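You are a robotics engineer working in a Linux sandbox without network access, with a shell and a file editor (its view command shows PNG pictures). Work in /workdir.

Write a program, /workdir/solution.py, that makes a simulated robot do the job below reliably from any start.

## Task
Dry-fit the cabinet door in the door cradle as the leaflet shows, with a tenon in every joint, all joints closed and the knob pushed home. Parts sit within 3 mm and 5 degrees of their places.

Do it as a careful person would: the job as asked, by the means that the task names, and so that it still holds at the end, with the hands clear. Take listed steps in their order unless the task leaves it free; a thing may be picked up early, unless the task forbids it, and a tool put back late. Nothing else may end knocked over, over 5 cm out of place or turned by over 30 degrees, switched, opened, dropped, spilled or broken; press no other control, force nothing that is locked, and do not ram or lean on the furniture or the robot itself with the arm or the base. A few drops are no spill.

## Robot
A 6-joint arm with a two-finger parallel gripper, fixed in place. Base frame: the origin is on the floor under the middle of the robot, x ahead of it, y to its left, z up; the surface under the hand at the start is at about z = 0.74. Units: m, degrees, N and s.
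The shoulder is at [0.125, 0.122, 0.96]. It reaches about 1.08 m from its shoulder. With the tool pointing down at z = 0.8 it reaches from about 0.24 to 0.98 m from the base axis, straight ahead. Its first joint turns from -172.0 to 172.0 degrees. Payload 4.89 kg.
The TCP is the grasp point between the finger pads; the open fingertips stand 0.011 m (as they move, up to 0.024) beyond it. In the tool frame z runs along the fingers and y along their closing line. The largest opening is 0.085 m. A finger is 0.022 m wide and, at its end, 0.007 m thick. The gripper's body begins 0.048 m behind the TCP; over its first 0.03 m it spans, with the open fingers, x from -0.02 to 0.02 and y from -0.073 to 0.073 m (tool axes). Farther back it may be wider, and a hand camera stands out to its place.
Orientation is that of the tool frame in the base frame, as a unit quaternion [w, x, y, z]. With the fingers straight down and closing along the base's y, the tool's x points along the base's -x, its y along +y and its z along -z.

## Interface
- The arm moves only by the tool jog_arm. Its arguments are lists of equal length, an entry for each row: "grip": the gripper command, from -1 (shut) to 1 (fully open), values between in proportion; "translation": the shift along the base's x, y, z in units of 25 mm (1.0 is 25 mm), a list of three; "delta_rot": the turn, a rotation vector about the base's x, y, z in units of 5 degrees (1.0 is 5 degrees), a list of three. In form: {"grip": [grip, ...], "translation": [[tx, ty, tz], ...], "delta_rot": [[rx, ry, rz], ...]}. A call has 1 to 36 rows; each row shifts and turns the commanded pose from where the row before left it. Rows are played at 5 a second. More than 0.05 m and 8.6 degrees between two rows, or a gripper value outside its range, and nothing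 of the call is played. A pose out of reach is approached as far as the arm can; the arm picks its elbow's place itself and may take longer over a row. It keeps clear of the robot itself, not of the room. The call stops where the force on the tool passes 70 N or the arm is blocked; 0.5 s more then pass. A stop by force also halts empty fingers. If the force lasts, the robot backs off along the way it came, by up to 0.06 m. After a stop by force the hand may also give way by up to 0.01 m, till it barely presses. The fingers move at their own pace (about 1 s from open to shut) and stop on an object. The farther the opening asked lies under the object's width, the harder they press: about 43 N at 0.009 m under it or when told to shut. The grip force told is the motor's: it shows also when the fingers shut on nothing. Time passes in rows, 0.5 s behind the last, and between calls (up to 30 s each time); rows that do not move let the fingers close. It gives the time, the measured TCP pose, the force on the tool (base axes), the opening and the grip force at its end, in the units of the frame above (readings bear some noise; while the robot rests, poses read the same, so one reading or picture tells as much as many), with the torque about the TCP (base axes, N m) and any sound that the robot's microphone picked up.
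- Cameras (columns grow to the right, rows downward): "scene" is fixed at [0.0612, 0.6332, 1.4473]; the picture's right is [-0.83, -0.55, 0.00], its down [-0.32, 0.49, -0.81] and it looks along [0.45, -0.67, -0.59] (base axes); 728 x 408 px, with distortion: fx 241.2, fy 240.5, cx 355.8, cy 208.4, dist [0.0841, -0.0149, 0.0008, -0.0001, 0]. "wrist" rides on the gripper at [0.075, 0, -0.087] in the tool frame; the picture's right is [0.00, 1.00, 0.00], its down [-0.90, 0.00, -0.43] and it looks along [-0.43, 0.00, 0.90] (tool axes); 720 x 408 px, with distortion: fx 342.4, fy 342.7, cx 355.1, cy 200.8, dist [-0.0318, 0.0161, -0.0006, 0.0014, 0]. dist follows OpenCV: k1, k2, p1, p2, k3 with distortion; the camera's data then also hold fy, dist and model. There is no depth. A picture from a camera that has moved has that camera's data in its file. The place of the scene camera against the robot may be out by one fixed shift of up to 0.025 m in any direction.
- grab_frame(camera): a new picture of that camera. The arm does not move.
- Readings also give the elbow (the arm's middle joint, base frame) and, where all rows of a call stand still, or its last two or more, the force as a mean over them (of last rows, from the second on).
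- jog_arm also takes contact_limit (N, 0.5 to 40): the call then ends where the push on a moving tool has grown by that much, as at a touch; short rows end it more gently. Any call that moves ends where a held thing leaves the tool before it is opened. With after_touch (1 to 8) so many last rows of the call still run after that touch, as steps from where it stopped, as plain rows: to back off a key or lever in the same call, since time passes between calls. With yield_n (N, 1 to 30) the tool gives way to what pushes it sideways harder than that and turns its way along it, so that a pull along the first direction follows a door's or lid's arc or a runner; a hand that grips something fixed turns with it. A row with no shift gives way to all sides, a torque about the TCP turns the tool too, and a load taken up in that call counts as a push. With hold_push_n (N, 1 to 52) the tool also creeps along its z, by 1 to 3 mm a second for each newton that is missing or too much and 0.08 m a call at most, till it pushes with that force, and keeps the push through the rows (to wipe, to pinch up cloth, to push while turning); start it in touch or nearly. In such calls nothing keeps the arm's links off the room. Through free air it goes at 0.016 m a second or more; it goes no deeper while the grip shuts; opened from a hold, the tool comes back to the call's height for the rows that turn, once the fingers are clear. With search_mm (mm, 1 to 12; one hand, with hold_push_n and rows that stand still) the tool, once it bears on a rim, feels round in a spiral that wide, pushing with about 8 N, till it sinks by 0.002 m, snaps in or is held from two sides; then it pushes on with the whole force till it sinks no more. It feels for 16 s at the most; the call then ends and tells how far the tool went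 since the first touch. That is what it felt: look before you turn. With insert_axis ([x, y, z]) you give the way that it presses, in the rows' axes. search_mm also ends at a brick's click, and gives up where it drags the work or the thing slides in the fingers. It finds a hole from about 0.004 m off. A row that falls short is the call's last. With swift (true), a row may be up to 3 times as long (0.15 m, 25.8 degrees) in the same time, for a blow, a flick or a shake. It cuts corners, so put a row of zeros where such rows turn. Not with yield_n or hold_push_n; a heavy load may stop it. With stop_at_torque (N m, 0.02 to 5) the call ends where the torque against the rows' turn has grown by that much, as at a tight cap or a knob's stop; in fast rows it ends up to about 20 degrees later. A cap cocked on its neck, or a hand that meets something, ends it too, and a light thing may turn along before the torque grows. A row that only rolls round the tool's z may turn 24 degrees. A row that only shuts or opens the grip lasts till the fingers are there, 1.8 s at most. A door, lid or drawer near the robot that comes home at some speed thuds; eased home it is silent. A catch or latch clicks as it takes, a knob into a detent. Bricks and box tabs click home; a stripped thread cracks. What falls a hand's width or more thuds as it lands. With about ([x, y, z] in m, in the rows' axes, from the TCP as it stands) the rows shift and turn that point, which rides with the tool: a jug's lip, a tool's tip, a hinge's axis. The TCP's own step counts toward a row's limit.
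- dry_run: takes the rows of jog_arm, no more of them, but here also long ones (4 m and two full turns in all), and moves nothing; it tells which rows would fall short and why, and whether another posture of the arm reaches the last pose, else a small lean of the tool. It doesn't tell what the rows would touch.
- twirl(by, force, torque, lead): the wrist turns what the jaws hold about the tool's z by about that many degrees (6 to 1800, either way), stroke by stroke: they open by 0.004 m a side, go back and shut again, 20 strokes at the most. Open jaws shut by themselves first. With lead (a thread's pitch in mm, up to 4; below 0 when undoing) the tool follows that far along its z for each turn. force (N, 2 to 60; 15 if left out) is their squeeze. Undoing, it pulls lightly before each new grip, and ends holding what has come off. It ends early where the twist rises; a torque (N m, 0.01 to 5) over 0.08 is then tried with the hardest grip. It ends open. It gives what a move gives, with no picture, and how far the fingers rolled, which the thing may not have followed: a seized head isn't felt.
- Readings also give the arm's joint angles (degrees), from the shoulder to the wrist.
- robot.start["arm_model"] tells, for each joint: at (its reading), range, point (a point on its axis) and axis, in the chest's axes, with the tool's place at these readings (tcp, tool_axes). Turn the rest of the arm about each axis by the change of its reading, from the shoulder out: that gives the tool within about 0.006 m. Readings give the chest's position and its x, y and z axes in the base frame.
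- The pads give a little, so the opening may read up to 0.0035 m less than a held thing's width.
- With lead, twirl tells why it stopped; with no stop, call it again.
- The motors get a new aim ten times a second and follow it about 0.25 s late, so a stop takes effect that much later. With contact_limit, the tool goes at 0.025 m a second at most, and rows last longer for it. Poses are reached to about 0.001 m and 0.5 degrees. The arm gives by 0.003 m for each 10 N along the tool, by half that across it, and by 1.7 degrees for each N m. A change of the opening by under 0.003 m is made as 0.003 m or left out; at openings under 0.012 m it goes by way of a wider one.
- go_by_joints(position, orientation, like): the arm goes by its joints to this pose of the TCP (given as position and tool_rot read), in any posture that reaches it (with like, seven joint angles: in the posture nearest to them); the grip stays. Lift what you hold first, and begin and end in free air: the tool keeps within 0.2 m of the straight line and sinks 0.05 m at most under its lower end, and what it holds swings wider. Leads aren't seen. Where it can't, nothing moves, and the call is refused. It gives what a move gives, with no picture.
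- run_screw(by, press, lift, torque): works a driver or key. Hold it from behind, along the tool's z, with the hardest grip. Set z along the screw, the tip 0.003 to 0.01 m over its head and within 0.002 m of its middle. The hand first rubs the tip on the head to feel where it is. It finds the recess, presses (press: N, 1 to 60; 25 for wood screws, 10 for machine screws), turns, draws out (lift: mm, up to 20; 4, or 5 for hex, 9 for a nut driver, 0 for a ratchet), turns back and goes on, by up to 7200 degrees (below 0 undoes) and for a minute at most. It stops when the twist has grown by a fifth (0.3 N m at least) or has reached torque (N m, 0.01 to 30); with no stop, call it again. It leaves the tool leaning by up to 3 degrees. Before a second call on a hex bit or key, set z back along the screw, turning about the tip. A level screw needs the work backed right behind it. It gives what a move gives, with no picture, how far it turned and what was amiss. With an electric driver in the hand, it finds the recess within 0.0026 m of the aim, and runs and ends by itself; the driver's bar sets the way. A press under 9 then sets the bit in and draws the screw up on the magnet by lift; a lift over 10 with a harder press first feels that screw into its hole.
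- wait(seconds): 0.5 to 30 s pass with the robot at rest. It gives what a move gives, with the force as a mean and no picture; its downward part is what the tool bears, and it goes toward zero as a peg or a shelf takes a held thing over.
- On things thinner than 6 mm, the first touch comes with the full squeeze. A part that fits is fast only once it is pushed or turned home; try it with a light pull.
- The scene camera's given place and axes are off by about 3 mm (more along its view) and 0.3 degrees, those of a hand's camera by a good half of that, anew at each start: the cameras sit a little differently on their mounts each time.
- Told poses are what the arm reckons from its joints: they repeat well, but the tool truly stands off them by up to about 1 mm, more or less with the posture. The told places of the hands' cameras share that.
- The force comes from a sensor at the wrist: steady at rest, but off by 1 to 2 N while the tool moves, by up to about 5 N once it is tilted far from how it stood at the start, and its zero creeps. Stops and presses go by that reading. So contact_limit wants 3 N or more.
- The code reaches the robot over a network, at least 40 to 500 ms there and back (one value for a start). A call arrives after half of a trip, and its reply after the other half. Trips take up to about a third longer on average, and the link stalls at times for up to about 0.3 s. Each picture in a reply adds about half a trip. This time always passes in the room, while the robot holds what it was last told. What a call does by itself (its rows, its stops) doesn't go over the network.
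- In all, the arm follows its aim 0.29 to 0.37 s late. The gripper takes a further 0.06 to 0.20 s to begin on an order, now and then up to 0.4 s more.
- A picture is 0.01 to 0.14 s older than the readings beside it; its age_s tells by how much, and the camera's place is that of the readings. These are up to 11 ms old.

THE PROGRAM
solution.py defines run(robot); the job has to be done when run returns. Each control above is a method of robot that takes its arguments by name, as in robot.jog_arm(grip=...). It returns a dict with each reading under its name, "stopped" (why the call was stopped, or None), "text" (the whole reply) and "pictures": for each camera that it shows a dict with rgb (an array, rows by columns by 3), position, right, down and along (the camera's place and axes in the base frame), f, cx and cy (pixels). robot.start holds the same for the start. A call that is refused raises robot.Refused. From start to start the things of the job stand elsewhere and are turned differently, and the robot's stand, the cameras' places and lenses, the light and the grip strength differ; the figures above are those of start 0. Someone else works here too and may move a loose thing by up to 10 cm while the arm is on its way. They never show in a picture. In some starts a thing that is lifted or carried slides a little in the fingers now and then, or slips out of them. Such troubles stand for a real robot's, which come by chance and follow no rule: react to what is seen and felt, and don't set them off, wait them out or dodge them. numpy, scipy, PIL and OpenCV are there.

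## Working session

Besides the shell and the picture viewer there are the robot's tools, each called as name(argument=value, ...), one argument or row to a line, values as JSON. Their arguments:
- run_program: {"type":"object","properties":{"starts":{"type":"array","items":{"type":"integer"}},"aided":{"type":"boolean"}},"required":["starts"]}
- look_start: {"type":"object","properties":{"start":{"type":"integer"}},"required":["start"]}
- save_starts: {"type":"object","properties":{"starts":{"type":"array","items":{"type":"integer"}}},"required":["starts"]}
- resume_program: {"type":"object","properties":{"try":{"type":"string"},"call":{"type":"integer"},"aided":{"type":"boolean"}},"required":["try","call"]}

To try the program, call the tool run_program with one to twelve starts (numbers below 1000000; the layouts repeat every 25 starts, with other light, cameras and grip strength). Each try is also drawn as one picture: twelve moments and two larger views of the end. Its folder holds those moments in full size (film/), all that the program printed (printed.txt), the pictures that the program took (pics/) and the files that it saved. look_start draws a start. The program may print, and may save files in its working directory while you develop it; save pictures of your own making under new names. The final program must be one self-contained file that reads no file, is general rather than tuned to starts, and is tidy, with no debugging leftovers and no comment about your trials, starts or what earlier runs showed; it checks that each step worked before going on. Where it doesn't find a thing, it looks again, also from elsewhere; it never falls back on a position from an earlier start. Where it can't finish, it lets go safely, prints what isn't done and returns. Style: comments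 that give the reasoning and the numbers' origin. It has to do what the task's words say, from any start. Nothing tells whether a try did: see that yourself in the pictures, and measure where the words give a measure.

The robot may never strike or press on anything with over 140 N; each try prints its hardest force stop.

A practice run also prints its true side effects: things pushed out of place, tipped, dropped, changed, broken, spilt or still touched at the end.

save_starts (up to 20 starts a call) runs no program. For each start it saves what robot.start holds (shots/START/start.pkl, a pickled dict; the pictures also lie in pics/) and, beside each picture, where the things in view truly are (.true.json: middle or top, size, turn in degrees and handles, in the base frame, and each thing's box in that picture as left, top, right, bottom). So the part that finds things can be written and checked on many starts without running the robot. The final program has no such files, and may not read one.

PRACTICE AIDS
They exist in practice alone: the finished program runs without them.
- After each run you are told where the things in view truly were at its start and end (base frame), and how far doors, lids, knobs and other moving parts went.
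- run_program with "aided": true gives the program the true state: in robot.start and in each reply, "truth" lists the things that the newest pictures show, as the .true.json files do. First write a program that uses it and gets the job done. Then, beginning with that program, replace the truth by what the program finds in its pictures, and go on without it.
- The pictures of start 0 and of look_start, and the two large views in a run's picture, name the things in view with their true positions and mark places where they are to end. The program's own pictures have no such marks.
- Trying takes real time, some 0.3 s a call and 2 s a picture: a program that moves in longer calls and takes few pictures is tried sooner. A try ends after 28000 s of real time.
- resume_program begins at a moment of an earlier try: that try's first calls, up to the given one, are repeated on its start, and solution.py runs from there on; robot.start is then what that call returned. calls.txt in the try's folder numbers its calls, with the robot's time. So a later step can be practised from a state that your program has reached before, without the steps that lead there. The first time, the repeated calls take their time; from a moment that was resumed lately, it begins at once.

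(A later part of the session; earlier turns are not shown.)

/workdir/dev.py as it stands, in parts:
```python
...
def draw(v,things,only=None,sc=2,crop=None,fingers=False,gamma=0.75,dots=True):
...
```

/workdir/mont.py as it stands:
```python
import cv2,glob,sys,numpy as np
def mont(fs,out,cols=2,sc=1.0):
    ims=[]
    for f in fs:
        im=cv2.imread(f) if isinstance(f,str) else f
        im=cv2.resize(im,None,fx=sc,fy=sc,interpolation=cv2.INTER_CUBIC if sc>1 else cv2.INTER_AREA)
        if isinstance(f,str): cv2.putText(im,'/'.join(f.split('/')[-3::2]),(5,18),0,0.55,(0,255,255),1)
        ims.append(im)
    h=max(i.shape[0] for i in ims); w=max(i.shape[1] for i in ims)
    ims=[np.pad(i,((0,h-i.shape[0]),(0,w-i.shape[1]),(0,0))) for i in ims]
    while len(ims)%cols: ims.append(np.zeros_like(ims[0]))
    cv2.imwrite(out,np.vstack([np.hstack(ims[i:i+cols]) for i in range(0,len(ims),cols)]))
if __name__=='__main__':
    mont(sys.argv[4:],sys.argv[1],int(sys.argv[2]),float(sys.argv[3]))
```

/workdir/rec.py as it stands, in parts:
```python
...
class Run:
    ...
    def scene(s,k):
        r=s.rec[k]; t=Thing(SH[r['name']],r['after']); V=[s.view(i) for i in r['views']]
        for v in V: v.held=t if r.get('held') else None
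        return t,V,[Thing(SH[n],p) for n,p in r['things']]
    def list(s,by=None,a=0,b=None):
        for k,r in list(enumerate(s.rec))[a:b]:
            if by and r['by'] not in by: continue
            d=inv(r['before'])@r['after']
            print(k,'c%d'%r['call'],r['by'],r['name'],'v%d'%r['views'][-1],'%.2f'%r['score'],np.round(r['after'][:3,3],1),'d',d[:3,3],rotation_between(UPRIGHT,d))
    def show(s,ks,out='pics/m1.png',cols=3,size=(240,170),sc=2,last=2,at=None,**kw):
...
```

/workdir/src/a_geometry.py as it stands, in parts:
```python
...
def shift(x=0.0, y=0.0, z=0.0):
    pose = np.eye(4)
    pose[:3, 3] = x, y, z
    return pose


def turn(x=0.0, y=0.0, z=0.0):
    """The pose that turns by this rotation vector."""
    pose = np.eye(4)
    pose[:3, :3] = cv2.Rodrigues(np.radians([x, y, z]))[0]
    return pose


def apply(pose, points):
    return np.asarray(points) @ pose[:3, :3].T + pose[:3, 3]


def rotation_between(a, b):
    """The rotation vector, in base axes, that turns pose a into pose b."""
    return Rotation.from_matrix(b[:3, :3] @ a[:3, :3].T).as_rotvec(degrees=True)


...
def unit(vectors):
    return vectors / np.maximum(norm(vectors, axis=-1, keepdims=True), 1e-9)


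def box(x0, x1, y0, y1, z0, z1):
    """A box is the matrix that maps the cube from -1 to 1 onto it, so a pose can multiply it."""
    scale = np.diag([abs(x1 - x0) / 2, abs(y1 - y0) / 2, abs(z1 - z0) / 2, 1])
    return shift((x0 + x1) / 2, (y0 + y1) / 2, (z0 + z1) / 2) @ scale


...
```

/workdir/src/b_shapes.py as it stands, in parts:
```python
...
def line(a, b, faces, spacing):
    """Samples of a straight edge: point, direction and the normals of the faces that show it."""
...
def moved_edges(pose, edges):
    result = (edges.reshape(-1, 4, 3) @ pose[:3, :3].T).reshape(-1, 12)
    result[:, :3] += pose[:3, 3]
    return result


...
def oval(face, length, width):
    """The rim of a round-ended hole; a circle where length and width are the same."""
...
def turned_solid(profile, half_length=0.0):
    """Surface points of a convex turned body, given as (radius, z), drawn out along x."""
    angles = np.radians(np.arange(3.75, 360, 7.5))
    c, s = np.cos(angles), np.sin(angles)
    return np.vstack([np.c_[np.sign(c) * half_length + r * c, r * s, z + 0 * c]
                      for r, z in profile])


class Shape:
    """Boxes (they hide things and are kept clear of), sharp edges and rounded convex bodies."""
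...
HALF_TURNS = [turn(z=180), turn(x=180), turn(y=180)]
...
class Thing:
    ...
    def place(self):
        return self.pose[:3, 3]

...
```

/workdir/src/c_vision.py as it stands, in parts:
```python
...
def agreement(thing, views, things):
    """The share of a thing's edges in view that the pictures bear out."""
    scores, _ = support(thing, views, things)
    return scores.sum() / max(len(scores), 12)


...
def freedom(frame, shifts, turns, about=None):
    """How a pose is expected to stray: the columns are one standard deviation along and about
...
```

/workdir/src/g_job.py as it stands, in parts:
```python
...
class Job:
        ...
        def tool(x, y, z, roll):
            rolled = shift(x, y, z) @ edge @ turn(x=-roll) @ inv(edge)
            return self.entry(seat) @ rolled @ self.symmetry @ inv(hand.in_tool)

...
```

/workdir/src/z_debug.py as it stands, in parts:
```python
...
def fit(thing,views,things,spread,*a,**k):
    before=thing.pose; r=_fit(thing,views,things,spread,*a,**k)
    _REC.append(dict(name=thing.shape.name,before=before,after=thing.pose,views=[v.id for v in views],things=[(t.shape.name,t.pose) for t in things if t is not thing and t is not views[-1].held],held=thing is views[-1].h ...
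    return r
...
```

View /workdir/runs/023_start26/film.png

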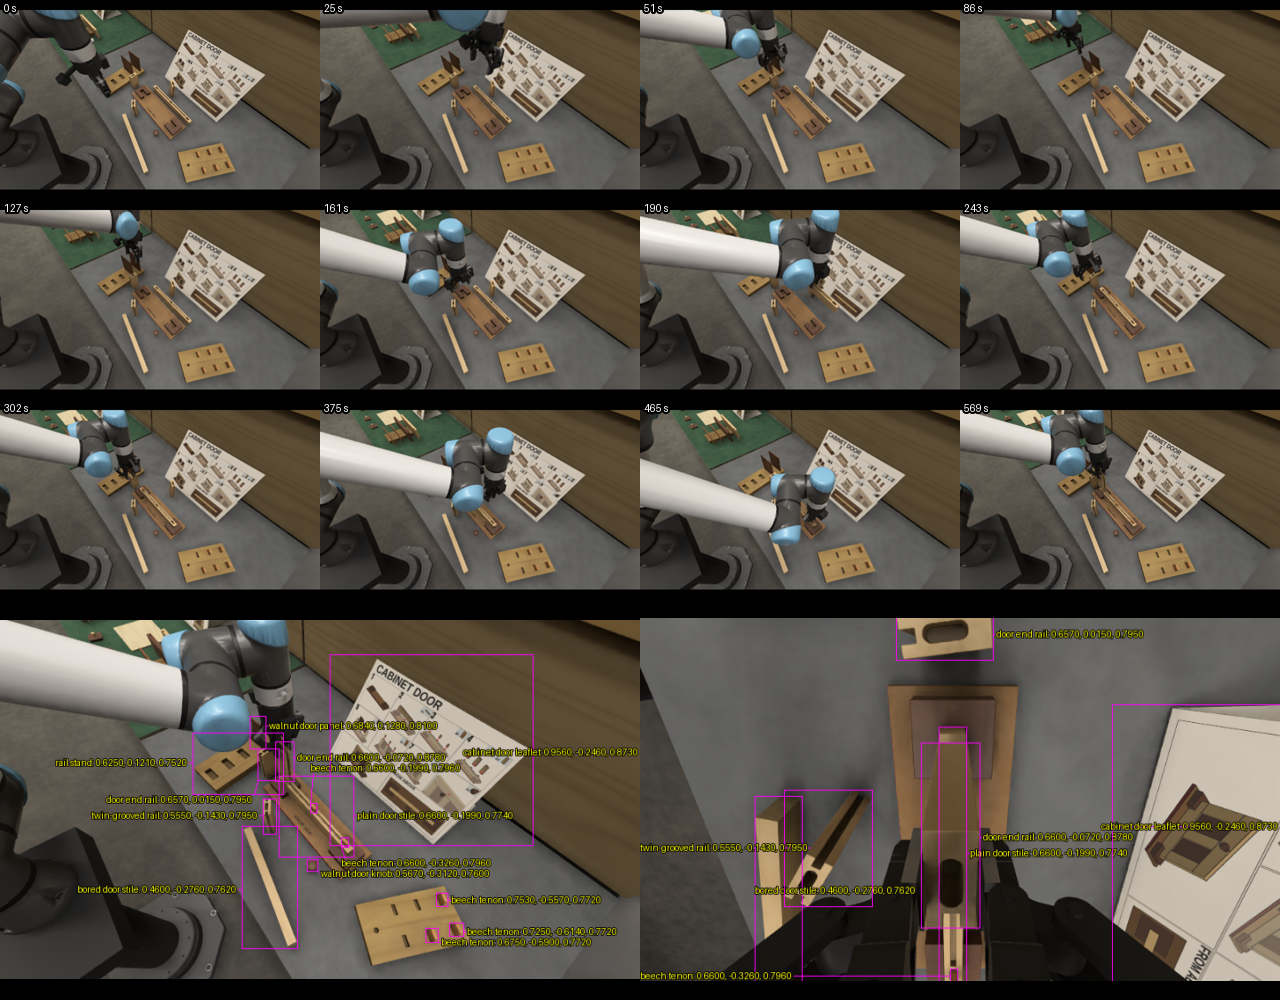

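```bash
cd /workdir && python3 -c "
from rec import *
r=Run('023_start26')
t,V,T=r.scene(84)
im1=draw(V[-1],T,[t],sc=3,crop=(t.place+(0,0,20),260,330),gamma=0.6)
for i in (74,75): print([ (x['name'],x['centre']) for x in r.R['truth'][i] if 'rail' in x['name']])
print(t.place)
r=Run('023_start29'); r.list(by=('check_hold',))
" | cut -c1-400; grep -n "first rail" -A10 runs/023_start29/log.txt
```

```text
[('door end rail', [0.657, 0.015, 0.795]), ('twin-grooved rail', [0.555, -0.143, 0.795]), ('door end rail', [0.795, -0.172, 0.795]), ('rail stand', [0.625, 0.121, 0.752])]
[('door end rail', [0.657, 0.015, 0.795]), ('twin-grooved rail', [0.555, -0.143, 0.795]), ('door end rail', [0.66, -0.073, 0.911]), ('rail stand', [0.625, 0.121, 0.752])]
[659.99 -73.51 911.38]
58 c138 check_hold plain stile v39 0.96 [762.5 -50.4 809.1] d [0.14 0.35 0.12] [-0.01 -0.04 -0.19]
59 c138 check_hold plain stile v39 0.96 [762.5 -50.4 809.2] d [0.14 0.35 0.15] [-0.01 -0.11 -0.19]
64 c197 check_hold tenon v49 0.82 [760.2  76.3 856.6] d [ 0.67  0.12 -0.04] [-0.   -0.23  0.  ]
65 c197 check_hold tenon v49 0.90 [760.2  75.6 855.8] d [ 1.37  0.07 -0.75] [-0.01 -0.96  0.  ]
70 c250 check_hold tenon v57 0.78 [760.5 -49.9 857.1] d [ 0.75  0.25 -0.01] [ 0.03 -0.21 -0.01]
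71 c250 check_hold tenon v57 0.94 [760.5 -50.8 856.1] d [ 1.63  0.24 -1.  ] [ 0.01 -0.88 -0.  ]
76 c304 check_hold tenon v65 0.85 [ 759.6 -175.6  856.7] d [-0.69 -0.19 -0.17] [-0.02  0.36 -0.  ]
77 c304 check_hold tenon v65 0.94 [ 759.7 -175.1  856.1] d [-1.16 -0.15 -0.78] [-0.   0.9 -0. ]
82 c354 check_hold end rail v73 0.44 [761.   76.4 910. ] d [0.88 0.67 0.1 ] [ 0.29 -0.1  -0.06]
83 c354 check_hold end rail v73 0.52 [760.8  75.1 916. ] d [2.16 0.55 6.05] [ 0.27 -1.11  0.01]
88 c408 check_hold twin-grooved rail v81 0.90 [759.4 -49.  910.3] d [ 0.21  0.21 -0.2 ] [-0.08 -0.18 -0.05]
89 c408 check_hold twin-grooved rail v81 0.90 [759.4 -48.8 910.3] d [ 0.36  0.2  -0.27] [-0.08 -0.27 -0.05]
94 c467 check_hold end rail v89 0.87 [ 759.7 -177.5  910.7] d [ 0.38  0.24 -0.18] [-0.05 -0.2  -0.06]
95 c467 check_hold end rail v89 0.87 [ 759.7 -177.2  910.6] d [ 0.65  0.23 -0.28] [-0.06 -0.4  -0.08]
101 c524 check_hold panel v99 0.93 [ 760.1   12.6 1009.1] d [ 0.76  0.16 -0.13] [-0.08 -0.21 -0.  ]
102 c524 check_hold panel v99 0.95 [ 760.1   12.4 1007.9] d [ 0.96  0.15 -1.31] [-0.08 -0.32 -0.  ]
108 c584 check_hold panel v109 0.78 [ 759.5 -114.  1008.5] d [ 0.4   0.12 -0.06] [ 0.    0.03 -0.06]
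109 c584 check_hold panel v109 0.94 [ 759.6 -114.3 1000.6] d [ 0.82  0.17 -7.92] [-0.06  0.22  0.02]
114 c640 check_hold tenon v117 0.78 [760.6  76.9 967. ] d [ 0.68  0.1  -0.16] [ 0.02 -0.31 -0.01]
115 c640 check_hold tenon v117 0.88 [760.6  76.3 966.2] d [ 1.28  0.06 -0.96] [ 0.01 -0.87 -0.  ]
120 c691 check_hold tenon v125 0.71 [760.5 -51.1 966.7] d [1.08 0.13 0.19] [ 0.04 -0.21 -0.01]
121 c691 check_hold tenon v125 0.91 [760.5 -51.6 965.4] d [ 1.57  0.12 -1.13] [-0.03 -1.28  0.  ]
126 c739 check_hold tenon v133 0.80 [ 759.  -176.8  965.7] d [-0.54 -0.08 -0.13] [0.01 0.29 0.  ]
127 c739 check_hold tenon v133 0.92 [ 759.  -176.4  964.8] d [-0.96 -0.09 -1.07] [0.05 0.86 0.01]
134 c800 check_hold bored stile v145 0.95 [760.1 -50.2 987.5] d [-0.02 -0.18 -0.27] [ 0.01  0.09 -0.16]
135 c800 check_hold bored stile v145 0.95 [760.1 -50.1 987.5] d [-0.12 -0.18 -0.35] [ 0.01  0.2  -0.16]
44:325 plan first rail 1.33 [-0.00 32.00 20.00 -0.00]
45-354 hold 0.44 0.52 [-0.88 0.67 -0.10] [-0.29 -0.10 0.06]
46-362 probe [-0.13 -0.24 -1.35] [-0.04 -0.17 0.31]
47-363 probe [-0.03 0.26 -3.25] [0.24 -1.14 0.29]
48-364 probe [-0.03 -0.24 -4.15] [0.19 0.18 0.43]
49-365 probe [-0.13 -0.15 -6.35] [-0.45 -0.57 0.01]
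50-366 down -5.25 [-0.20 -0.90 30.30] False
51-376 check 0.85 [-0.51 -0.52 0.84] [-0.28 -0.11 0.00]
52-376 plan middle rail 2.22 [-0.00 32.00 20.00 -0.00]
53-408 hold 0.90 0.90 [-0.21 0.21 0.20] [0.08 -0.18 0.05]
54-419 probe [0.44 -0.42 -1.00] [-0.69 0.54 0.46]
```

```bash
cd /workdir && cat > cmp.py <<'E'
from rec import *
import sys
NM={'tenon':'beech tenon','end rail':'door end rail','plain stile':'plain door stile','bored stile':'bored door stile','panel':'walnut door panel','knob':'walnut door knob','twin-grooved rail':'twin-grooved rail'}
def true_of(r,k):
    e=r.rec[k]; ts=[t for t in (r.R['truth'][e['views'][-1]] or []) if t['name']==NM.get(e['name'])]
    if not ts: return None
    c=np.array([t['centre'] for t in ts])*1000
    return c[norm(c-e['after'][:3,3],axis=1).argmin()]
if __name__=='__main__':
  for d in sorted(glob.glob(f'runs/{sys.argv[1]}_start*')):
    r=Run(os.path.basename(d))
    ks=[k for k,e in enumerate(r.rec) if e['by']=='check_hold']
    for k in ks[::2]:
        t=true_of(r,k)
        if t is None: continue
        e,f=r.rec[k],r.rec[k+1]
        print(d[-2:],k,e['name'][:7],'prior',e['before'][:3,3]-t,'tight %.2f'%e['score'],e['after'][:3,3]-t,'loose %.2f'%f['score'],f['after'][:3,3]-t)
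E
python3 cmp.py 023
```

```text
26 56 plain s prior [0.32 0.26 0.27] tight 0.90 [0.51 0.39 0.27] loose 0.90 [0.51 0.47 0.27]
26 62 tenon prior [ 0.13  0.36 -0.82] tight 0.83 [ 0.19  0.87 -1.07] loose 0.91 [ 0.19  1.37 -1.89]
26 68 tenon prior [ 0.7  -0.25 -0.74] tight 0.71 [ 0.94 -1.2  -0.79] loose 0.81 [ 0.91 -1.87 -1.67]
26 74 tenon prior [-0.16 -0.17 -0.26] tight 0.66 [-0.26 -0.82 -0.47] loose 0.82 [-0.25 -1.92 -2.  ]
26 76 tenon prior [-0.44 -2.31 -2.42] tight 0.86 [-0.35 -2.29 -2.48] loose 0.87 [-0.36 -2.46 -2.75]
26 78 tenon prior [-0.07 -1.98 -2.37] tight 0.87 [-0.04 -1.97 -2.38] loose 0.87 [-0.04 -2.11 -2.61]
26 84 end rai prior [-0.01 -0.45  0.18] tight 0.68 [-0.01 -0.51  0.38] loose 0.69 [-0.01 -0.36  0.39]
28 57 plain s prior [0.34 0.02 0.12] tight 0.93 [ 0.04  0.15 -0.01] loose 0.94 [ 0.03  0.12 -0.07]
28 63 tenon prior [ 0.15  0.87 -1.09] tight 0.72 [ 0.39  1.46 -1.28] loose 0.88 [ 0.4   2.28 -2.22]
28 69 tenon prior [-0.32  0.64 -0.45] tight 0.77 [-0.27  1.27 -0.47] loose 0.88 [-0.29  2.33 -1.64]
28 75 tenon prior [ 0.41  0.12 -0.92] tight 0.75 [ 0.3  -0.48 -1.08] loose 0.82 [ 0.3  -0.98 -1.85]
28 81 end rai prior [-0.05  0.29 -0.19] tight 0.73 [-0.38 -0.05  0.06] loose 0.73 [-0.38 -0.04  0.12]
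28 87 twin-gr prior [ 0.11 -0.29 -0.23] tight 0.82 [-0.14 -0.18 -0.18] loose 0.83 [-0.15 -0.96 -0.32]
28 93 end rai prior [-0.21  0.75  0.12] tight 0.80 [-0.45  0.36  0.08] loose 0.80 [-0.46  0.31  0.07]
28 100 panel prior [ 0.33 -0.26 -0.49] tight 0.89 [ 0.17 -0.63 -0.58] loose 0.89 [ 0.17 -0.79 -1.24]
28 107 panel prior [ 0.45 -0.21 -0.25] tight 0.80 [ 0.27 -0.45 -0.46] loose 0.84 [ 0.26 -0.46 -2.52]
28 113 tenon prior [-0.54  0.16 -0.42] tight 0.70 [-0.6  -0.25 -0.62] loose 0.78 [-0.57 -1.05 -1.68]
28 119 tenon prior [-1.08  0.29 -0.08] tight 0.72 [-0.92  0.99 -0.24] loose 0.83 [-0.95  1.37 -0.95]
28 125 tenon prior [ 0.15  0.74 -1.1 ] tight 0.58 [ 0.17  0.92 -1.29] loose 0.81 [ 0.13  1.87 -2.74]
28 133 bored s prior [-0.34  0.34 -0.33] tight 0.80 [-0.59  0.31 -0.61] loose 0.81 [-0.6   0.22 -0.57]
29 58 plain s prior [-0.14 -0.53 -0.04] tight 0.96 [-0.47 -0.39  0.14] loose 0.96 [-0.46 -0.38  0.17]
29 64 tenon prior [ 0.11  0.02 -1.41] tight 0.82 [ 0.23 -0.65 -1.44] loose 0.90 [ 0.19 -1.35 -2.15]
29 70 tenon prior [-0.71  0.82 -0.89] tight 0.78 [-0.46  0.06 -0.91] loose 0.94 [-0.46 -0.81 -1.89]
29 76 tenon prior [-0.17 -0.29 -1.1 ] tight 0.85 [-0.36  0.4  -1.27] loose 0.94 [-0.32  0.87 -1.89]
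29 82 end rai prior [-0.71  0.27 25.94] tight 0.44 [-0.04 -0.61 26.04] loose 0.52 [-0.2  -1.89 32.  ]
29 88 twin-gr prior [-0.35 -0.2  -0.46] tight 0.90 [-0.56  0.02 -0.66] loose 0.90 [-0.55  0.16 -0.72]
29 94 end rai prior [-0.06  0.13 -0.09] tight 0.87 [-0.3   0.51 -0.27] loose 0.87 [-0.29  0.78 -0.37]
29 101 panel prior [-0.07  1.39 -0.81] tight 0.93 [ 0.09  0.62 -0.94] loose 0.95 [ 0.09  0.43 -2.12]
29 108 panel prior [-0.59  0.44  7.54] tight 0.78 [-0.47  0.04  7.48] loose 0.94 [-0.4  -0.34 -0.39]
29 114 tenon prior [ 0.53  0.62 -0.79] tight 0.78 [ 0.64 -0.06 -0.95] loose 0.88 [ 0.61 -0.66 -1.75]
29 120 tenon prior [ 0.34  0.01 -1.49] tight 0.71 [ 0.46 -1.08 -1.29] loose 0.91 [ 0.46 -1.57 -2.61]
29 126 tenon prior [ 0.08 -0.39 -0.12] tight 0.80 [-0.01  0.15 -0.25] loose 0.92 [-0.01  0.56 -1.19]
29 134 bored s prior [ 0.25 -0.21 -0.2 ] tight 0.95 [ 0.06 -0.19 -0.47] loose 0.95 [ 0.07 -0.1  -0.55]
30 62 plain s prior [ 0.34 -0.06  0.32] tight 0.97 [ 0.24 -0.23  0.12] loose 0.97 [ 0.22 -0.2   0.05]
30 68 tenon prior [-0.4   0.17 -0.76] tight 0.85 [-0.3  -0.68 -0.88] loose 0.95 [-0.31 -1.4  -1.91]
30 74 tenon prior [ 0.45 -0.14 -1.21] tight 0.77 [ 0.37  0.43 -1.52] loose 0.92 [ 0.37  1.14 -3.1 ]
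30 80 tenon prior [ 0.17  0.05 -0.86] tight 0.69 [ 0.06  0.42 -1.18] loose 0.90 [ 0.06  1.3  -3.09]
30 86 end rai prior [0.16 0.39 0.79] tight 0.87 [0.12 0.7  0.55] loose 0.87 [0.12 0.86 0.45]
30 92 twin-gr prior [0.59 0.22 0.29] tight 0.85 [ 0.44  0.52 -0.04] loose 0.86 [ 0.44  0.64 -0.16]
30 98 end rai prior [0.22 0.72 0.26] tight 0.85 [0.05 0.75 0.18] loose 0.85 [0.05 0.75 0.26]
30 105 panel prior [ 0.12  0.16 -1.32] tight 0.94 [ 0.16 -0.11 -1.32] loose 0.94 [ 0.16 -0.05 -1.45]
30 112 panel prior [ 0.21 -0.05 -0.85] tight 0.88 [ 0.23 -0.51 -0.62] loose 0.89 [ 0.23 -0.24 -0.  ]
30 118 tenon prior [0.1  0.25 1.09] tight 0.65 [ 0.08 -0.    0.95] loose 0.96 [ 0.05  0.49 -2.39]
30 124 tenon prior [ 0.21  0.6  -0.48] tight 0.75 [ 0.27  0.07 -0.41] loose 0.86 [ 0.27 -0.33 -0.66]
31 57 plain s prior [ 0.16 -0.24  0.42] tight 0.92 [-0.14 -0.27  0.37] loose 0.92 [-0.16 -0.24  0.3 ]
31 59 plain s prior [0.06 0.19 0.97] tight 0.93 [0.1  0.2  0.93] loose 0.93 [0.09 0.21 0.92]
31 65 tenon prior [-0.07 -0.03 -0.87] tight 0.78 [-0.32  0.51 -1.07] loose 0.86 [-0.34  1.25 -2.15]
33 63 plain s prior [-0.37  0.71 -0.13] tight 0.85 [-0.4   0.66 -0.12] loose 0.85 [-0.4   0.64 -0.13]
33 69 tenon prior [ 0.26  0.74 -0.96] tight 0.75 [ 0.45 -0.03 -1.08] loose 0.88 [ 0.45 -0.65 -1.99]
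33 75 tenon prior [ 0.41  0.1  -0.45] tight 0.75 [ 0.33 -0.46 -0.6 ] loose 0.87 [ 0.32 -1.05 -1.86]
33 81 tenon prior [ 0.34  0.44 -0.81] tight 0.76 [ 0.35  0.16 -0.93] loose 0.86 [ 0.37 -0.31 -2.17]
33 87 end rai prior [ 0.07 -0.25 -0.03] tight 0.88 [-0.04  0.28 -0.4 ] loose 0.88 [-0.04  0.46 -0.57]
33 93 twin-gr prior [-0.51  0.95  0.04] tight 0.87 [-0.58  0.99 -0.06] loose 0.87 [-0.58  1.05 -0.04]
33 99 end rai prior [0.13 0.58 0.01] tight 0.89 [-0.11  0.72 -0.  ] loose 0.89 [-0.11  0.72  0.04]
33 106 panel prior [-0.32  1.21 -0.28] tight 0.86 [-0.28  0.67 -0.46] loose 0.87 [-0.26  0.49 -2.  ]
33 113 panel prior [-0.28  0.05 -1.5 ] tight 0.76 [-0.2   0.17 -1.56] loose 0.78 [-0.2   0.23 -2.35]
33 119 tenon prior [ 0.2   0.88 -0.77] tight 0.71 [ 0.38  0.32 -0.8 ] loose 0.89 [ 0.41 -0.34 -2.33]
33 125 tenon prior [0.18 0.5  0.64] tight 0.69 [0.07 0.1  0.64] loose 0.83 [ 0.06 -0.68 -1.28]
```

```bash
cd /workdir && python3 -c "
from rec import *
r=Run('023_start29')
ims=[]
for k in (82,88):
    t,V,T=r.scene(k); ims.append(draw(V[-1],T,[t],sc=2,crop=(t.place+(0,0,20),200,400),gamma=0.6))
for k in (71,121):
    t,V,T=r.scene(k); ims.append(draw(V[-1],T,[t],sc=5,crop=(t.place+(0,0,-5),80,160),gamma=0.6))
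mont(ims,'pics/m1.png',4,1)
print([x for x in r.R['truth'][73] if 'rail' in x['name'] or 'tenon' in x['name']][:6])
"; sed -n 352,370p runs/023_start29/calls.txt | cut -c1-200
```

```text
[{'name': 'door end rail', 'centre': [0.761, 0.077, 0.884], 'size': [0.046, 0.02, 0.11], 'yaw': -90.0, 'tilt': 1, 'foot_top_z': [0.829, 0.939]}, {'name': 'beech tenon', 'centre': [0.76, 0.078, 0.796], 'size': [0.022, 0.008, 0.04], 'yaw': -90.0, 'tilt': 0, 'foot_top_z': [0.776, 0.816]}, {'name': 'beech tenon', 'centre': [0.718, -0.4, 0.772], 'size': [0.022, 0.008, 0.04], 'yaw': -85.0, 'tilt': 0, 'foot_top_z': [0.752, 0.792]}, {'name': 'twin-grooved rail', 'centre': [0.92, -0.018, 0.795], 'size': [0.046, 0.02, 0.11], 'yaw': 19.0, 'tilt': 0, 'foot_top_z': [0.74, 0.85]}, {'name': 'beech tenon', 'centre': [0.76, -0.177, 0.796], 'size': [0.022, 0.008, 0.04], 'yaw': -90.0, 'tilt': 0, 'foot_top_z': [0.776, 0.816]}, {'name': 'beech tenon', 'centre': [0.767, -0.331, 0.772], 'size': [0.022, 0.008, 0.04], 'yaw': -85.0, 'tilt': 0, 'foot_top_z': [0.752, 0.792]}]
352 545.9 s jog_arm
353 547.1 s jog_arm
354 547.4 s grab_frame
355 548.9 s jog_arm
356 550.0 s jog_arm
357 551.2 s jog_arm
358 552.3 s jog_arm
359 553.5 s jog_arm
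360 554.6 s jog_arm
361 556.7 s jog_arm
362 559.1 s jog_arm
363 561.2 s jog_arm
364 563.4 s jog_arm
365 565.7 s jog_arm
366 567.9 s jog_arm
367 570.3 s jog_arm
368 572.2 s jog_arm
369 574.7 s jog_arm
370 576.3 s jog_arm
```

View /workdir/pics/m1.png

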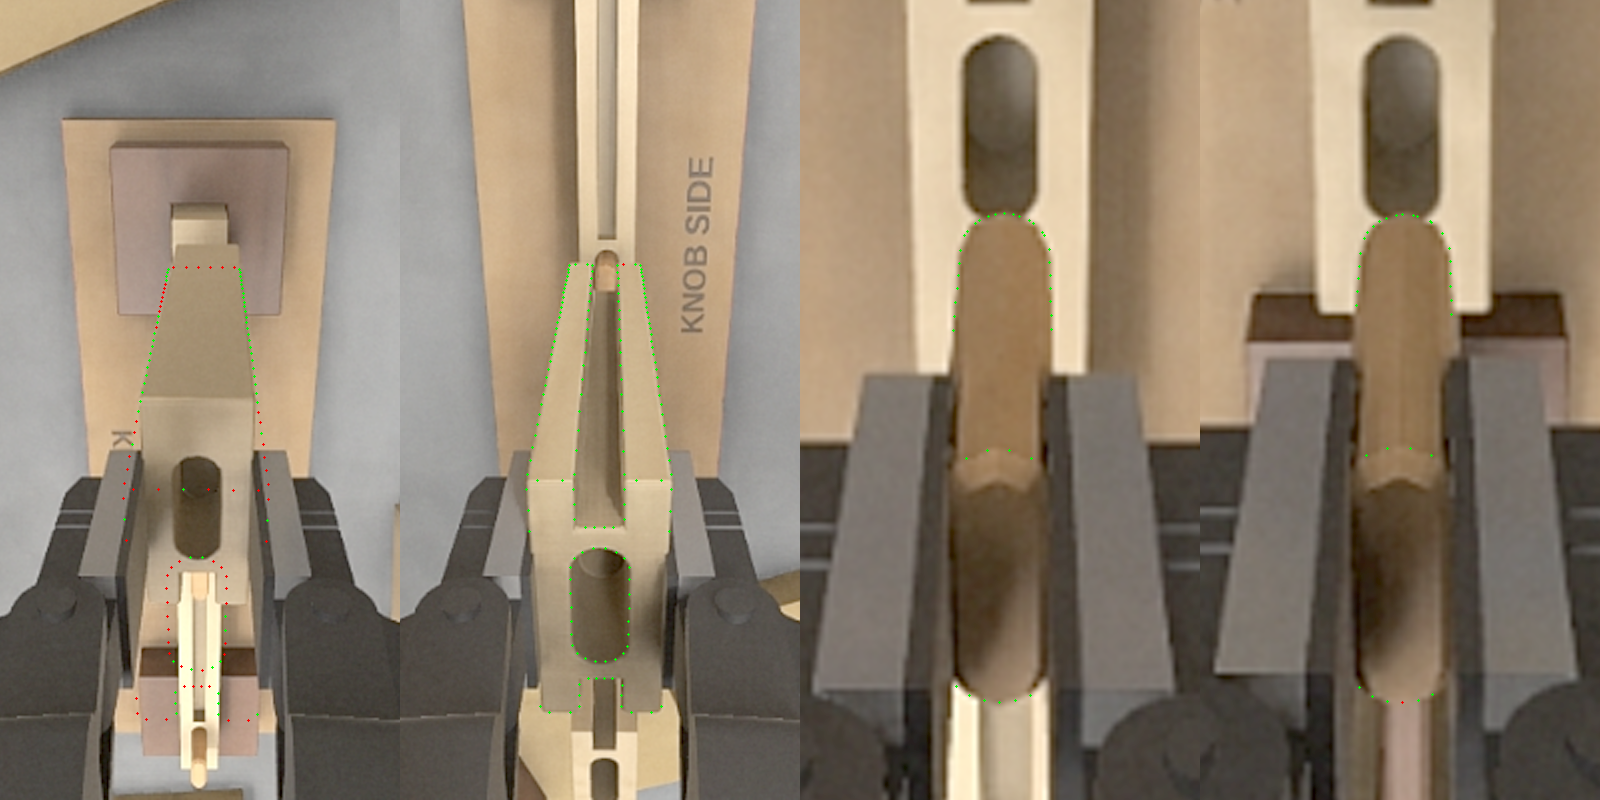

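```bash
cd /workdir && cat > t1.py <<'E'
from cmp import *
import dev
def mk(cz,cr,h=20,w=11,t=4):
    rim = oval(shift(z=h-cz), 2*w, 2*t)
    outward = unit(rim[:, :3] * (1, 1, 0) - np.clip(rim[:, :1], -(w-t), w-t) * X)
    rim[:, 6:9] = rim[:, 9:] = outward
    body = turned_solid([(t-cr, -h), (t, -h+cz), (t, h-cz), (t-cr, h)], half_length=w-t)
    return Shape("tenon", [box(-11, 11, -4, 4, -20, 20)], [rim, moved_edges(turn(x=180), rim)],[body], HALF_TURNS)
D=[];E=[]
for st in (26,28,29,30,33):
    r=Run(f'023_start{st}')
    for k,e in enumerate(r.rec):
        if e['name']!='tenon': continue
        if e['by']=='check_hold' and r.rec[k-1]['by']=='take':
            t,V,T=r.scene(k); p=e['before'].copy(); p[2,3]+=772-r.rec[k-1]['after'][2,3]; tr=true_of(r,k)
            if abs(p[2,3]-tr[2])<1: D.append((p,V,T,tr))
        if e['by'] in('check','take') :
            t,V,T=r.scene(k); E.append((e['by'],t.pose,V,T,true_of(r,k)))
print(len(D),np.mean([p[:3,3]-tr for p,V,T,tr in D],0))
for cz,cr in ((1,1),(0.5,0.5),(1.5,1.5),(2,1),(1.5,1),(2,2),(1,0.5),(2,0.5),(3,1),(1.2,1.2)):
    S=mk(cz,cr); out=[]
    for p,V,T,tr in D:
        t=Thing(S,p); V[0].held=t; a0=agreement(t,V,T); tool=V[0].tool
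        a=fit(t,V,T,freedom(tool,(1.5,0.4,2),(0.2,2,0.2),apply(tool,(0,0,12))-t.place))
        out.append(np.r_[a0,a,(t.place-p[:3,3])@tool[:3,:3],rotation_between(p,t.pose)@tool[:3,1]])
    print(cz,cr,np.mean(out,0),np.std(out,0))
r=Run('023_start29'); r.show([k for k,e in enumerate(r.rec) if e['name']=='tenon' and e['by'] in('take','check')][:9:2],cols=5,size=(64,90),sc=5)
E
python3 t1.py
```

```text
24 [0.06 0.28 0.05]
1 1 [ 0.6   0.88 -1.13  0.04  1.7  -0.99] [0.06 0.05 0.29 0.12 0.39 0.32]
0.5 0.5 [ 0.5   0.87 -1.5   0.04  2.38 -1.59] [0.07 0.05 0.32 0.12 0.4  0.52]
1.5 1.5 [ 0.71  0.88 -0.72  0.04  0.96 -0.36] [0.08 0.05 0.33 0.12 0.46 0.16]
2 1 [ 0.72  0.87 -0.85  0.04  1.33  0.33] [0.06 0.05 0.31 0.12 0.44 0.61]
1.5 1 [ 0.69  0.88 -0.9   0.04  1.34 -0.29] [0.07 0.05 0.28 0.12 0.34 0.22]
2 2 [ 0.72  0.87 -0.27  0.04  0.16  0.23] [0.1  0.05 0.37 0.13 0.58 0.18]
1 0.5 [ 0.57  0.87 -1.34  0.04  2.18 -0.98] [0.06 0.05 0.36 0.12 0.5  0.6 ]
2 0.5 [ 0.64  0.82 -0.51  0.03  1.25 -1.25] [0.08 0.04 0.5  0.12 0.68 1.03]
3 1 [ 0.69  0.82 -0.43  0.03  0.88  0.95] [0.06 0.06 0.62 0.12 0.87 1.24]
1.2 1.2 [ 0.65  0.88 -0.97  0.04  1.41 -0.73] [0.06 0.05 0.3  0.12 0.41 0.22]
```

View /workdir/pics/m1.png

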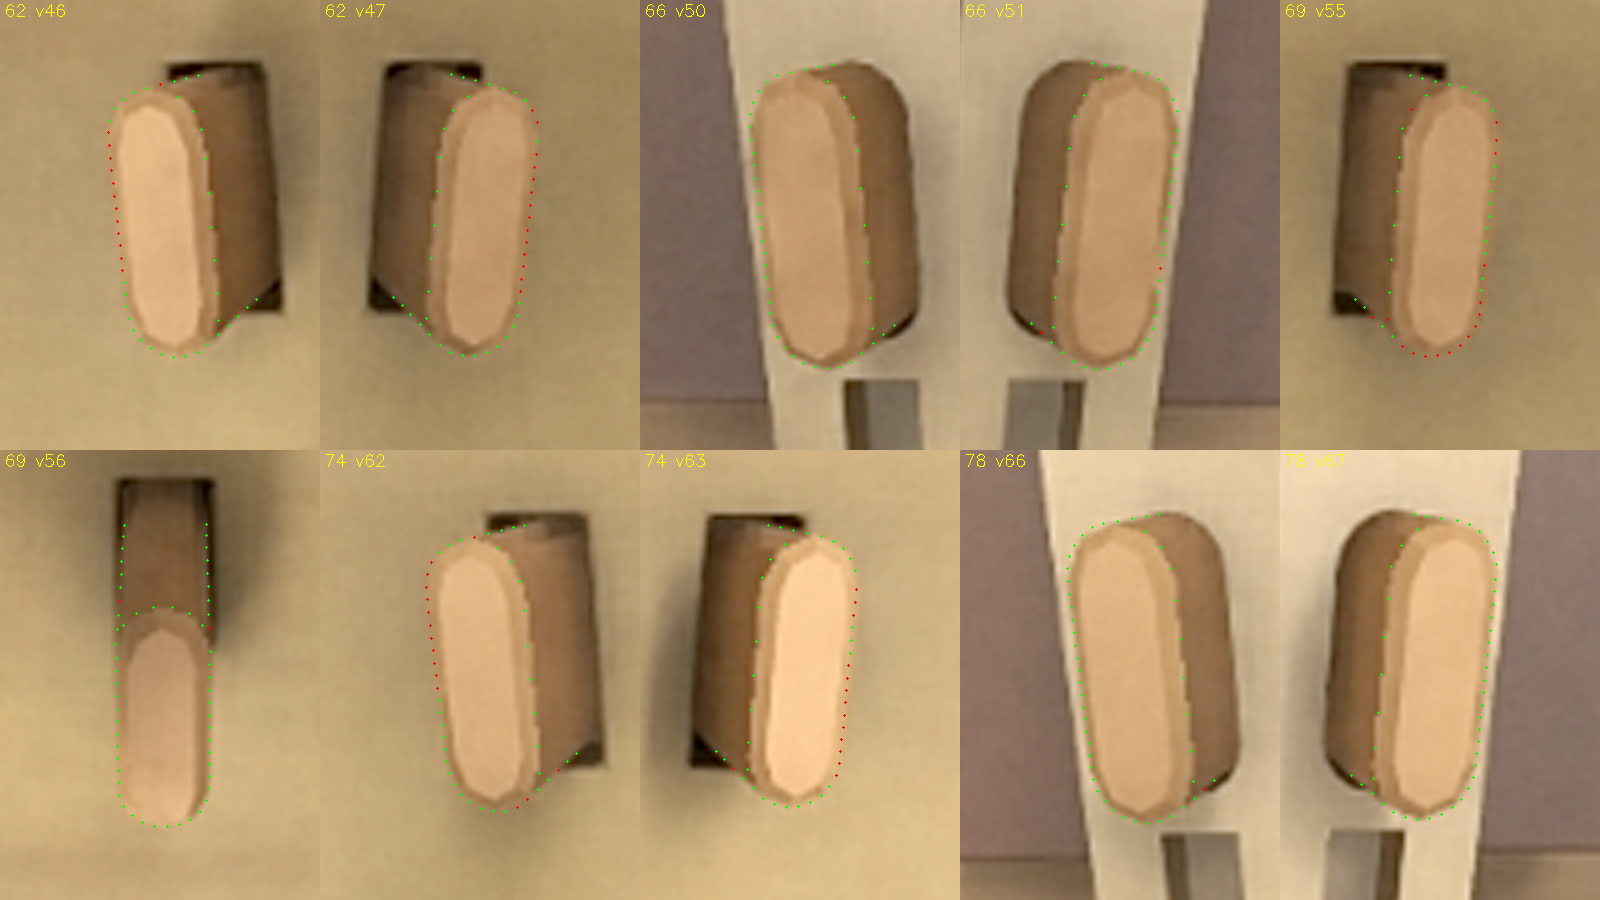

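```bash
cd /workdir && cat > t2.py <<'E'
exec(open('t1.py').read().split("print(len(D)")[0])
def mk(cz,cr,n,top=True):
    angles=np.radians(np.linspace(-90,90,n+1))
    def ring(r,z):
        half=np.c_[7+r*np.cos(angles),r*np.sin(angles),z+0*angles]
        return np.vstack([half,half*(-1,-1,1)])
    edges=[]
    R=ring(4,20-cz); T=ring(4-cr,20)
    for a,b in zip(R,np.roll(R,-1,0)): edges.append(line(a,b,[unit(np.cross(b-a,Z))],2))
    if top:
        for a,b in zip(T,np.roll(T,-1,0)): edges.append(line(a,b,[Z],2.5))
    edges=np.vstack(edges)
    body=np.vstack([R,T,R*(1,1,-1),T*(1,1,-1)])
    return Shape("tenon", [box(-11, 11, -4, 4, -20, 20)], [edges, moved_edges(turn(x=180), edges)],[body], HALF_TURNS)
for cz,cr,n,top in ((2,2,4,0),(1.5,1.5,4,0),(1.5,1.5,4,1),(1.5,1.2,4,1),(2,1.2,4,1),(2,1.5,4,1),(1.5,1,4,1),(2,1,4,1),(2.5,1.2,4,1),(1.5,1.2,6,1),(2,1.2,6,1),(2,1.5,6,1)):
    S=mk(cz,cr,n,top); out=[]
    for p,V,T,tr in D:
        t=Thing(S,p); V[0].held=t; a0=agreement(t,V,T); tool=V[0].tool
        a=fit(t,V,T,freedom(tool,(1.5,0.4,2),(0.2,2,0.2),apply(tool,(0,0,12))-t.place))
        out.append(np.r_[a0,a,(t.place-p[:3,3])@tool[:3,:3],rotation_between(p,t.pose)@tool[:3,1]])
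    o2=[]
    for by,p,V,T,tr in E[::3]:
        if tr is None: continue
        t=Thing(S,p); a=fit(t,V,T,freedom(p,(1,1,1),(0.1,0.1,1))); o2.append((by=='take',a,t.place[2]-tr[2]))
    o2=np.array(o2)
    print(cz,cr,n,top,np.mean(out,0),np.std(out,0)[2:],'take',o2[o2[:,0]==1,1:].mean(0),'check',o2[o2[:,0]==0,1:].mean(0))
E
python3 t2.py
```

```text
2 2 4 0 [ 0.74  0.88  0.42  0.05 -0.78  0.02] [0.27 0.14 0.38 0.19] take [ 0.74 -1.21] check [nan nan]
1.5 1.5 4 0 [ 0.75  0.89  0.    0.05 -0.08 -0.42] [0.25 0.14 0.36 0.69] take [ 0.74 -1.37] check [nan nan]
1.5 1.5 4 1 [ 0.65  0.77  0.24  0.08 -0.48 -0.6 ] [0.28 0.15 0.37 0.19] take [ 0.67 -0.42] check [nan nan]
1.5 1.2 4 1 [ 0.7   0.81 -0.34  0.06  0.47  0.01] [0.27 0.15 0.27 0.21] take [ 0.72 -0.15] check [nan nan]
2 1.2 4 1 [ 0.71  0.83 -0.14  0.05  0.28  0.4 ] [0.28 0.14 0.29 0.23] take [0.73 0.04] check [nan nan]
2 1.5 4 1 [ 0.65  0.78  0.54  0.07 -0.86 -0.22] [0.29 0.14 0.31 0.16] take [ 0.68 -0.24] check [nan nan]
1.5 1 4 1 [ 0.7   0.79 -0.59  0.04  0.93  0.16] [0.26 0.13 0.44 0.42] take [ 0.67 -0.39] check [nan nan]
2 1 4 1 [ 0.71  0.82 -0.51  0.03  0.92  0.71] [0.27 0.15 0.33 0.28] take [ 0.68 -0.19] check [nan nan]
2.5 1.2 4 1 [ 0.68  0.82 -0.06  0.05  0.28  0.86] [0.3  0.15 0.32 0.26] take [0.73 0.18] check [nan nan]
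1.5 1.2 6 1 [ 0.67  0.78 -0.7   0.04  0.95  0.17] [0.24 0.14 0.38 0.24] take [ 0.7  -0.25] check [nan nan]
2 1.2 6 1 [ 0.68  0.8  -0.49  0.05  0.75  0.59] [0.23 0.14 0.32 0.25] take [ 0.7  -0.01] check [nan nan]
2 1.5 6 1 [ 0.64  0.76  0.25  0.05 -0.48 -0.11] [0.23 0.14 0.35 0.18] take [0.69 0.06] check [nan nan]/workdir/t2.py:26: RuntimeWarning: Mean of empty slice.
  print(cz,cr,n,top,np.mean(out,0),np.std(out,0)[2:],'take',o2[o2[:,0]==1,1:].mean(0),'check',o2[o2[:,0]==0,1:].mean(0))
numpy/_core/_methods.py:136: RuntimeWarning: invalid value encountered in divide
  ret = um.true_divide(
```

```bash
cd /workdir && ls runs | head -40 | tr '\n' ' '; grep -l "left the tool" runs/*/log.txt runs/*/printed.txt 2>/dev/null; for r in 020_start25 021_start50 022_start27 022_start50; do echo == $r; grep -B4 -A1 "left the tool" runs/$r/log.txt | cut -c1-260; done; python3 - <<'E'
from cmp import *
r=Run('023_start31'); r.list(by=('take',))
for k,e in enumerate(r.rec):
    if e['by']=='take' and e['name']=='tenon': print(k,true_of(r,k))
print([(x['name'],x['centre'],x['yaw']) for i in range(len(r.R['truth'])) for x in r.R['truth'][i] or [] if 'block' in x['name']][::4])
E
```

```text
002_start1 003_start0 004_start0 005_start0 006_start0 007_start0 008_start0 009_start0 010_start0 011_start0 012_start25 012_start26 012_start27 012_start28 012_start29 012_start30 012_start31 012_start32 012_start33 012_start34 012_start35 012_start36 013_start25 014_start25 015_start25 016_start25 017_start25 018_start0 019_start25 020_start25 021_start50 022_start26 022_start27 022_start50 023_start26 023_start28 023_start29 023_start30 023_start31 023_start33 runs/020_start25/log.txt
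runs/022_start27/log.txt
runs/022_start50/log.txt
== 020_start25
97 find knob [606.81 -161.35 760.00] 0.90 0.93 [221.16]
97 mount [1.51 -1.16 -1.97] [0.06 -0.32 0.10]
97 ink [0.27 10.66]
97 plan plain stile 1.64 [-0.00 24.00 20.00 -0.00]
116 STOP stopped in row 4: the held thing left the tool; the commanded pose is now the measured one
periment') or _run)(c)
== 021_start50
== 022_start27
203 probe [0.40 0.41 -5.09] [0.49 0.04 0.67]
204 down -1.89 [-1.70 0.60 6.40] False
214 check 0.88 [-1.16 0.41 -1.04] [0.01 0.30 -0.04]
214 plan middle lower tenon 3.91 [-0.00 11.00 8.00 -0.00]
240 STOP stopped in row 5: the held thing left the tool; the commanded pose is now the measured one
240 TEXT heard: thud
== 022_start50
390 probe [-0.30 0.35 -5.52] [0.21 -0.18 -0.11]
391 down 0.18 [-1.10 -0.20 0.90] True
400 check 0.78 [-0.41 0.38 0.84] [-0.20 -0.03 0.34]
400 plan middle rail 1.66 [-0.00 32.00 20.00 -0.00]
421 STOP stopped in row 5: the held thing left the tool; the commanded pose is now the measured one
EXC play:815 < follow:823 < travel:965 < feel_into_joint:1420 < fill:1513 < run:1522 Slipped('the part left the fingers')
55 c125 take plain stile v37 0.93 [653.6  27.8 762.9] d [0.04 0.2  0.37] [ 0.    0.   -0.02]
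56 c128 take plain stile v38 0.93 [653.6  27.7 762.9] d [-0.1  -0.07 -0.01] [0.   0.   0.03]
63 c202 take tenon v48 0.60 [ 796.1 -283.4  771.7] d [-0.06 -0.06 -0.28] [ 0.    0.   -0.05]
64 c205 take tenon v49 0.65 [ 796.  -283.3  771.6] d [-0.08 -0.13 -0.1 ] [0.   0.   0.09]
69 c259 take tenon v56 0.54 [ 790.1 -347.4  771.4] d [ 0.6   0.33 -0.59] [0.   0.   0.98]
63 [ 796. -283.  772.]
64 [ 796. -283.  772.]
69 [ 790. -347.  772.]
[('tenon block', [0.818, -0.318, 0.752], -95.0), ('tenon block', [0.818, -0.318, 0.752], -95.0), ('tenon block', [0.818, -0.318, 0.752], -95.0), ('tenon block', [0.818, -0.318, 0.752], -95.0), ('tenon block', [0.818, -0.318, 0.752], -95.0), ('tenon block', [0.818, -0.318, 0.752], -95.0)]
```

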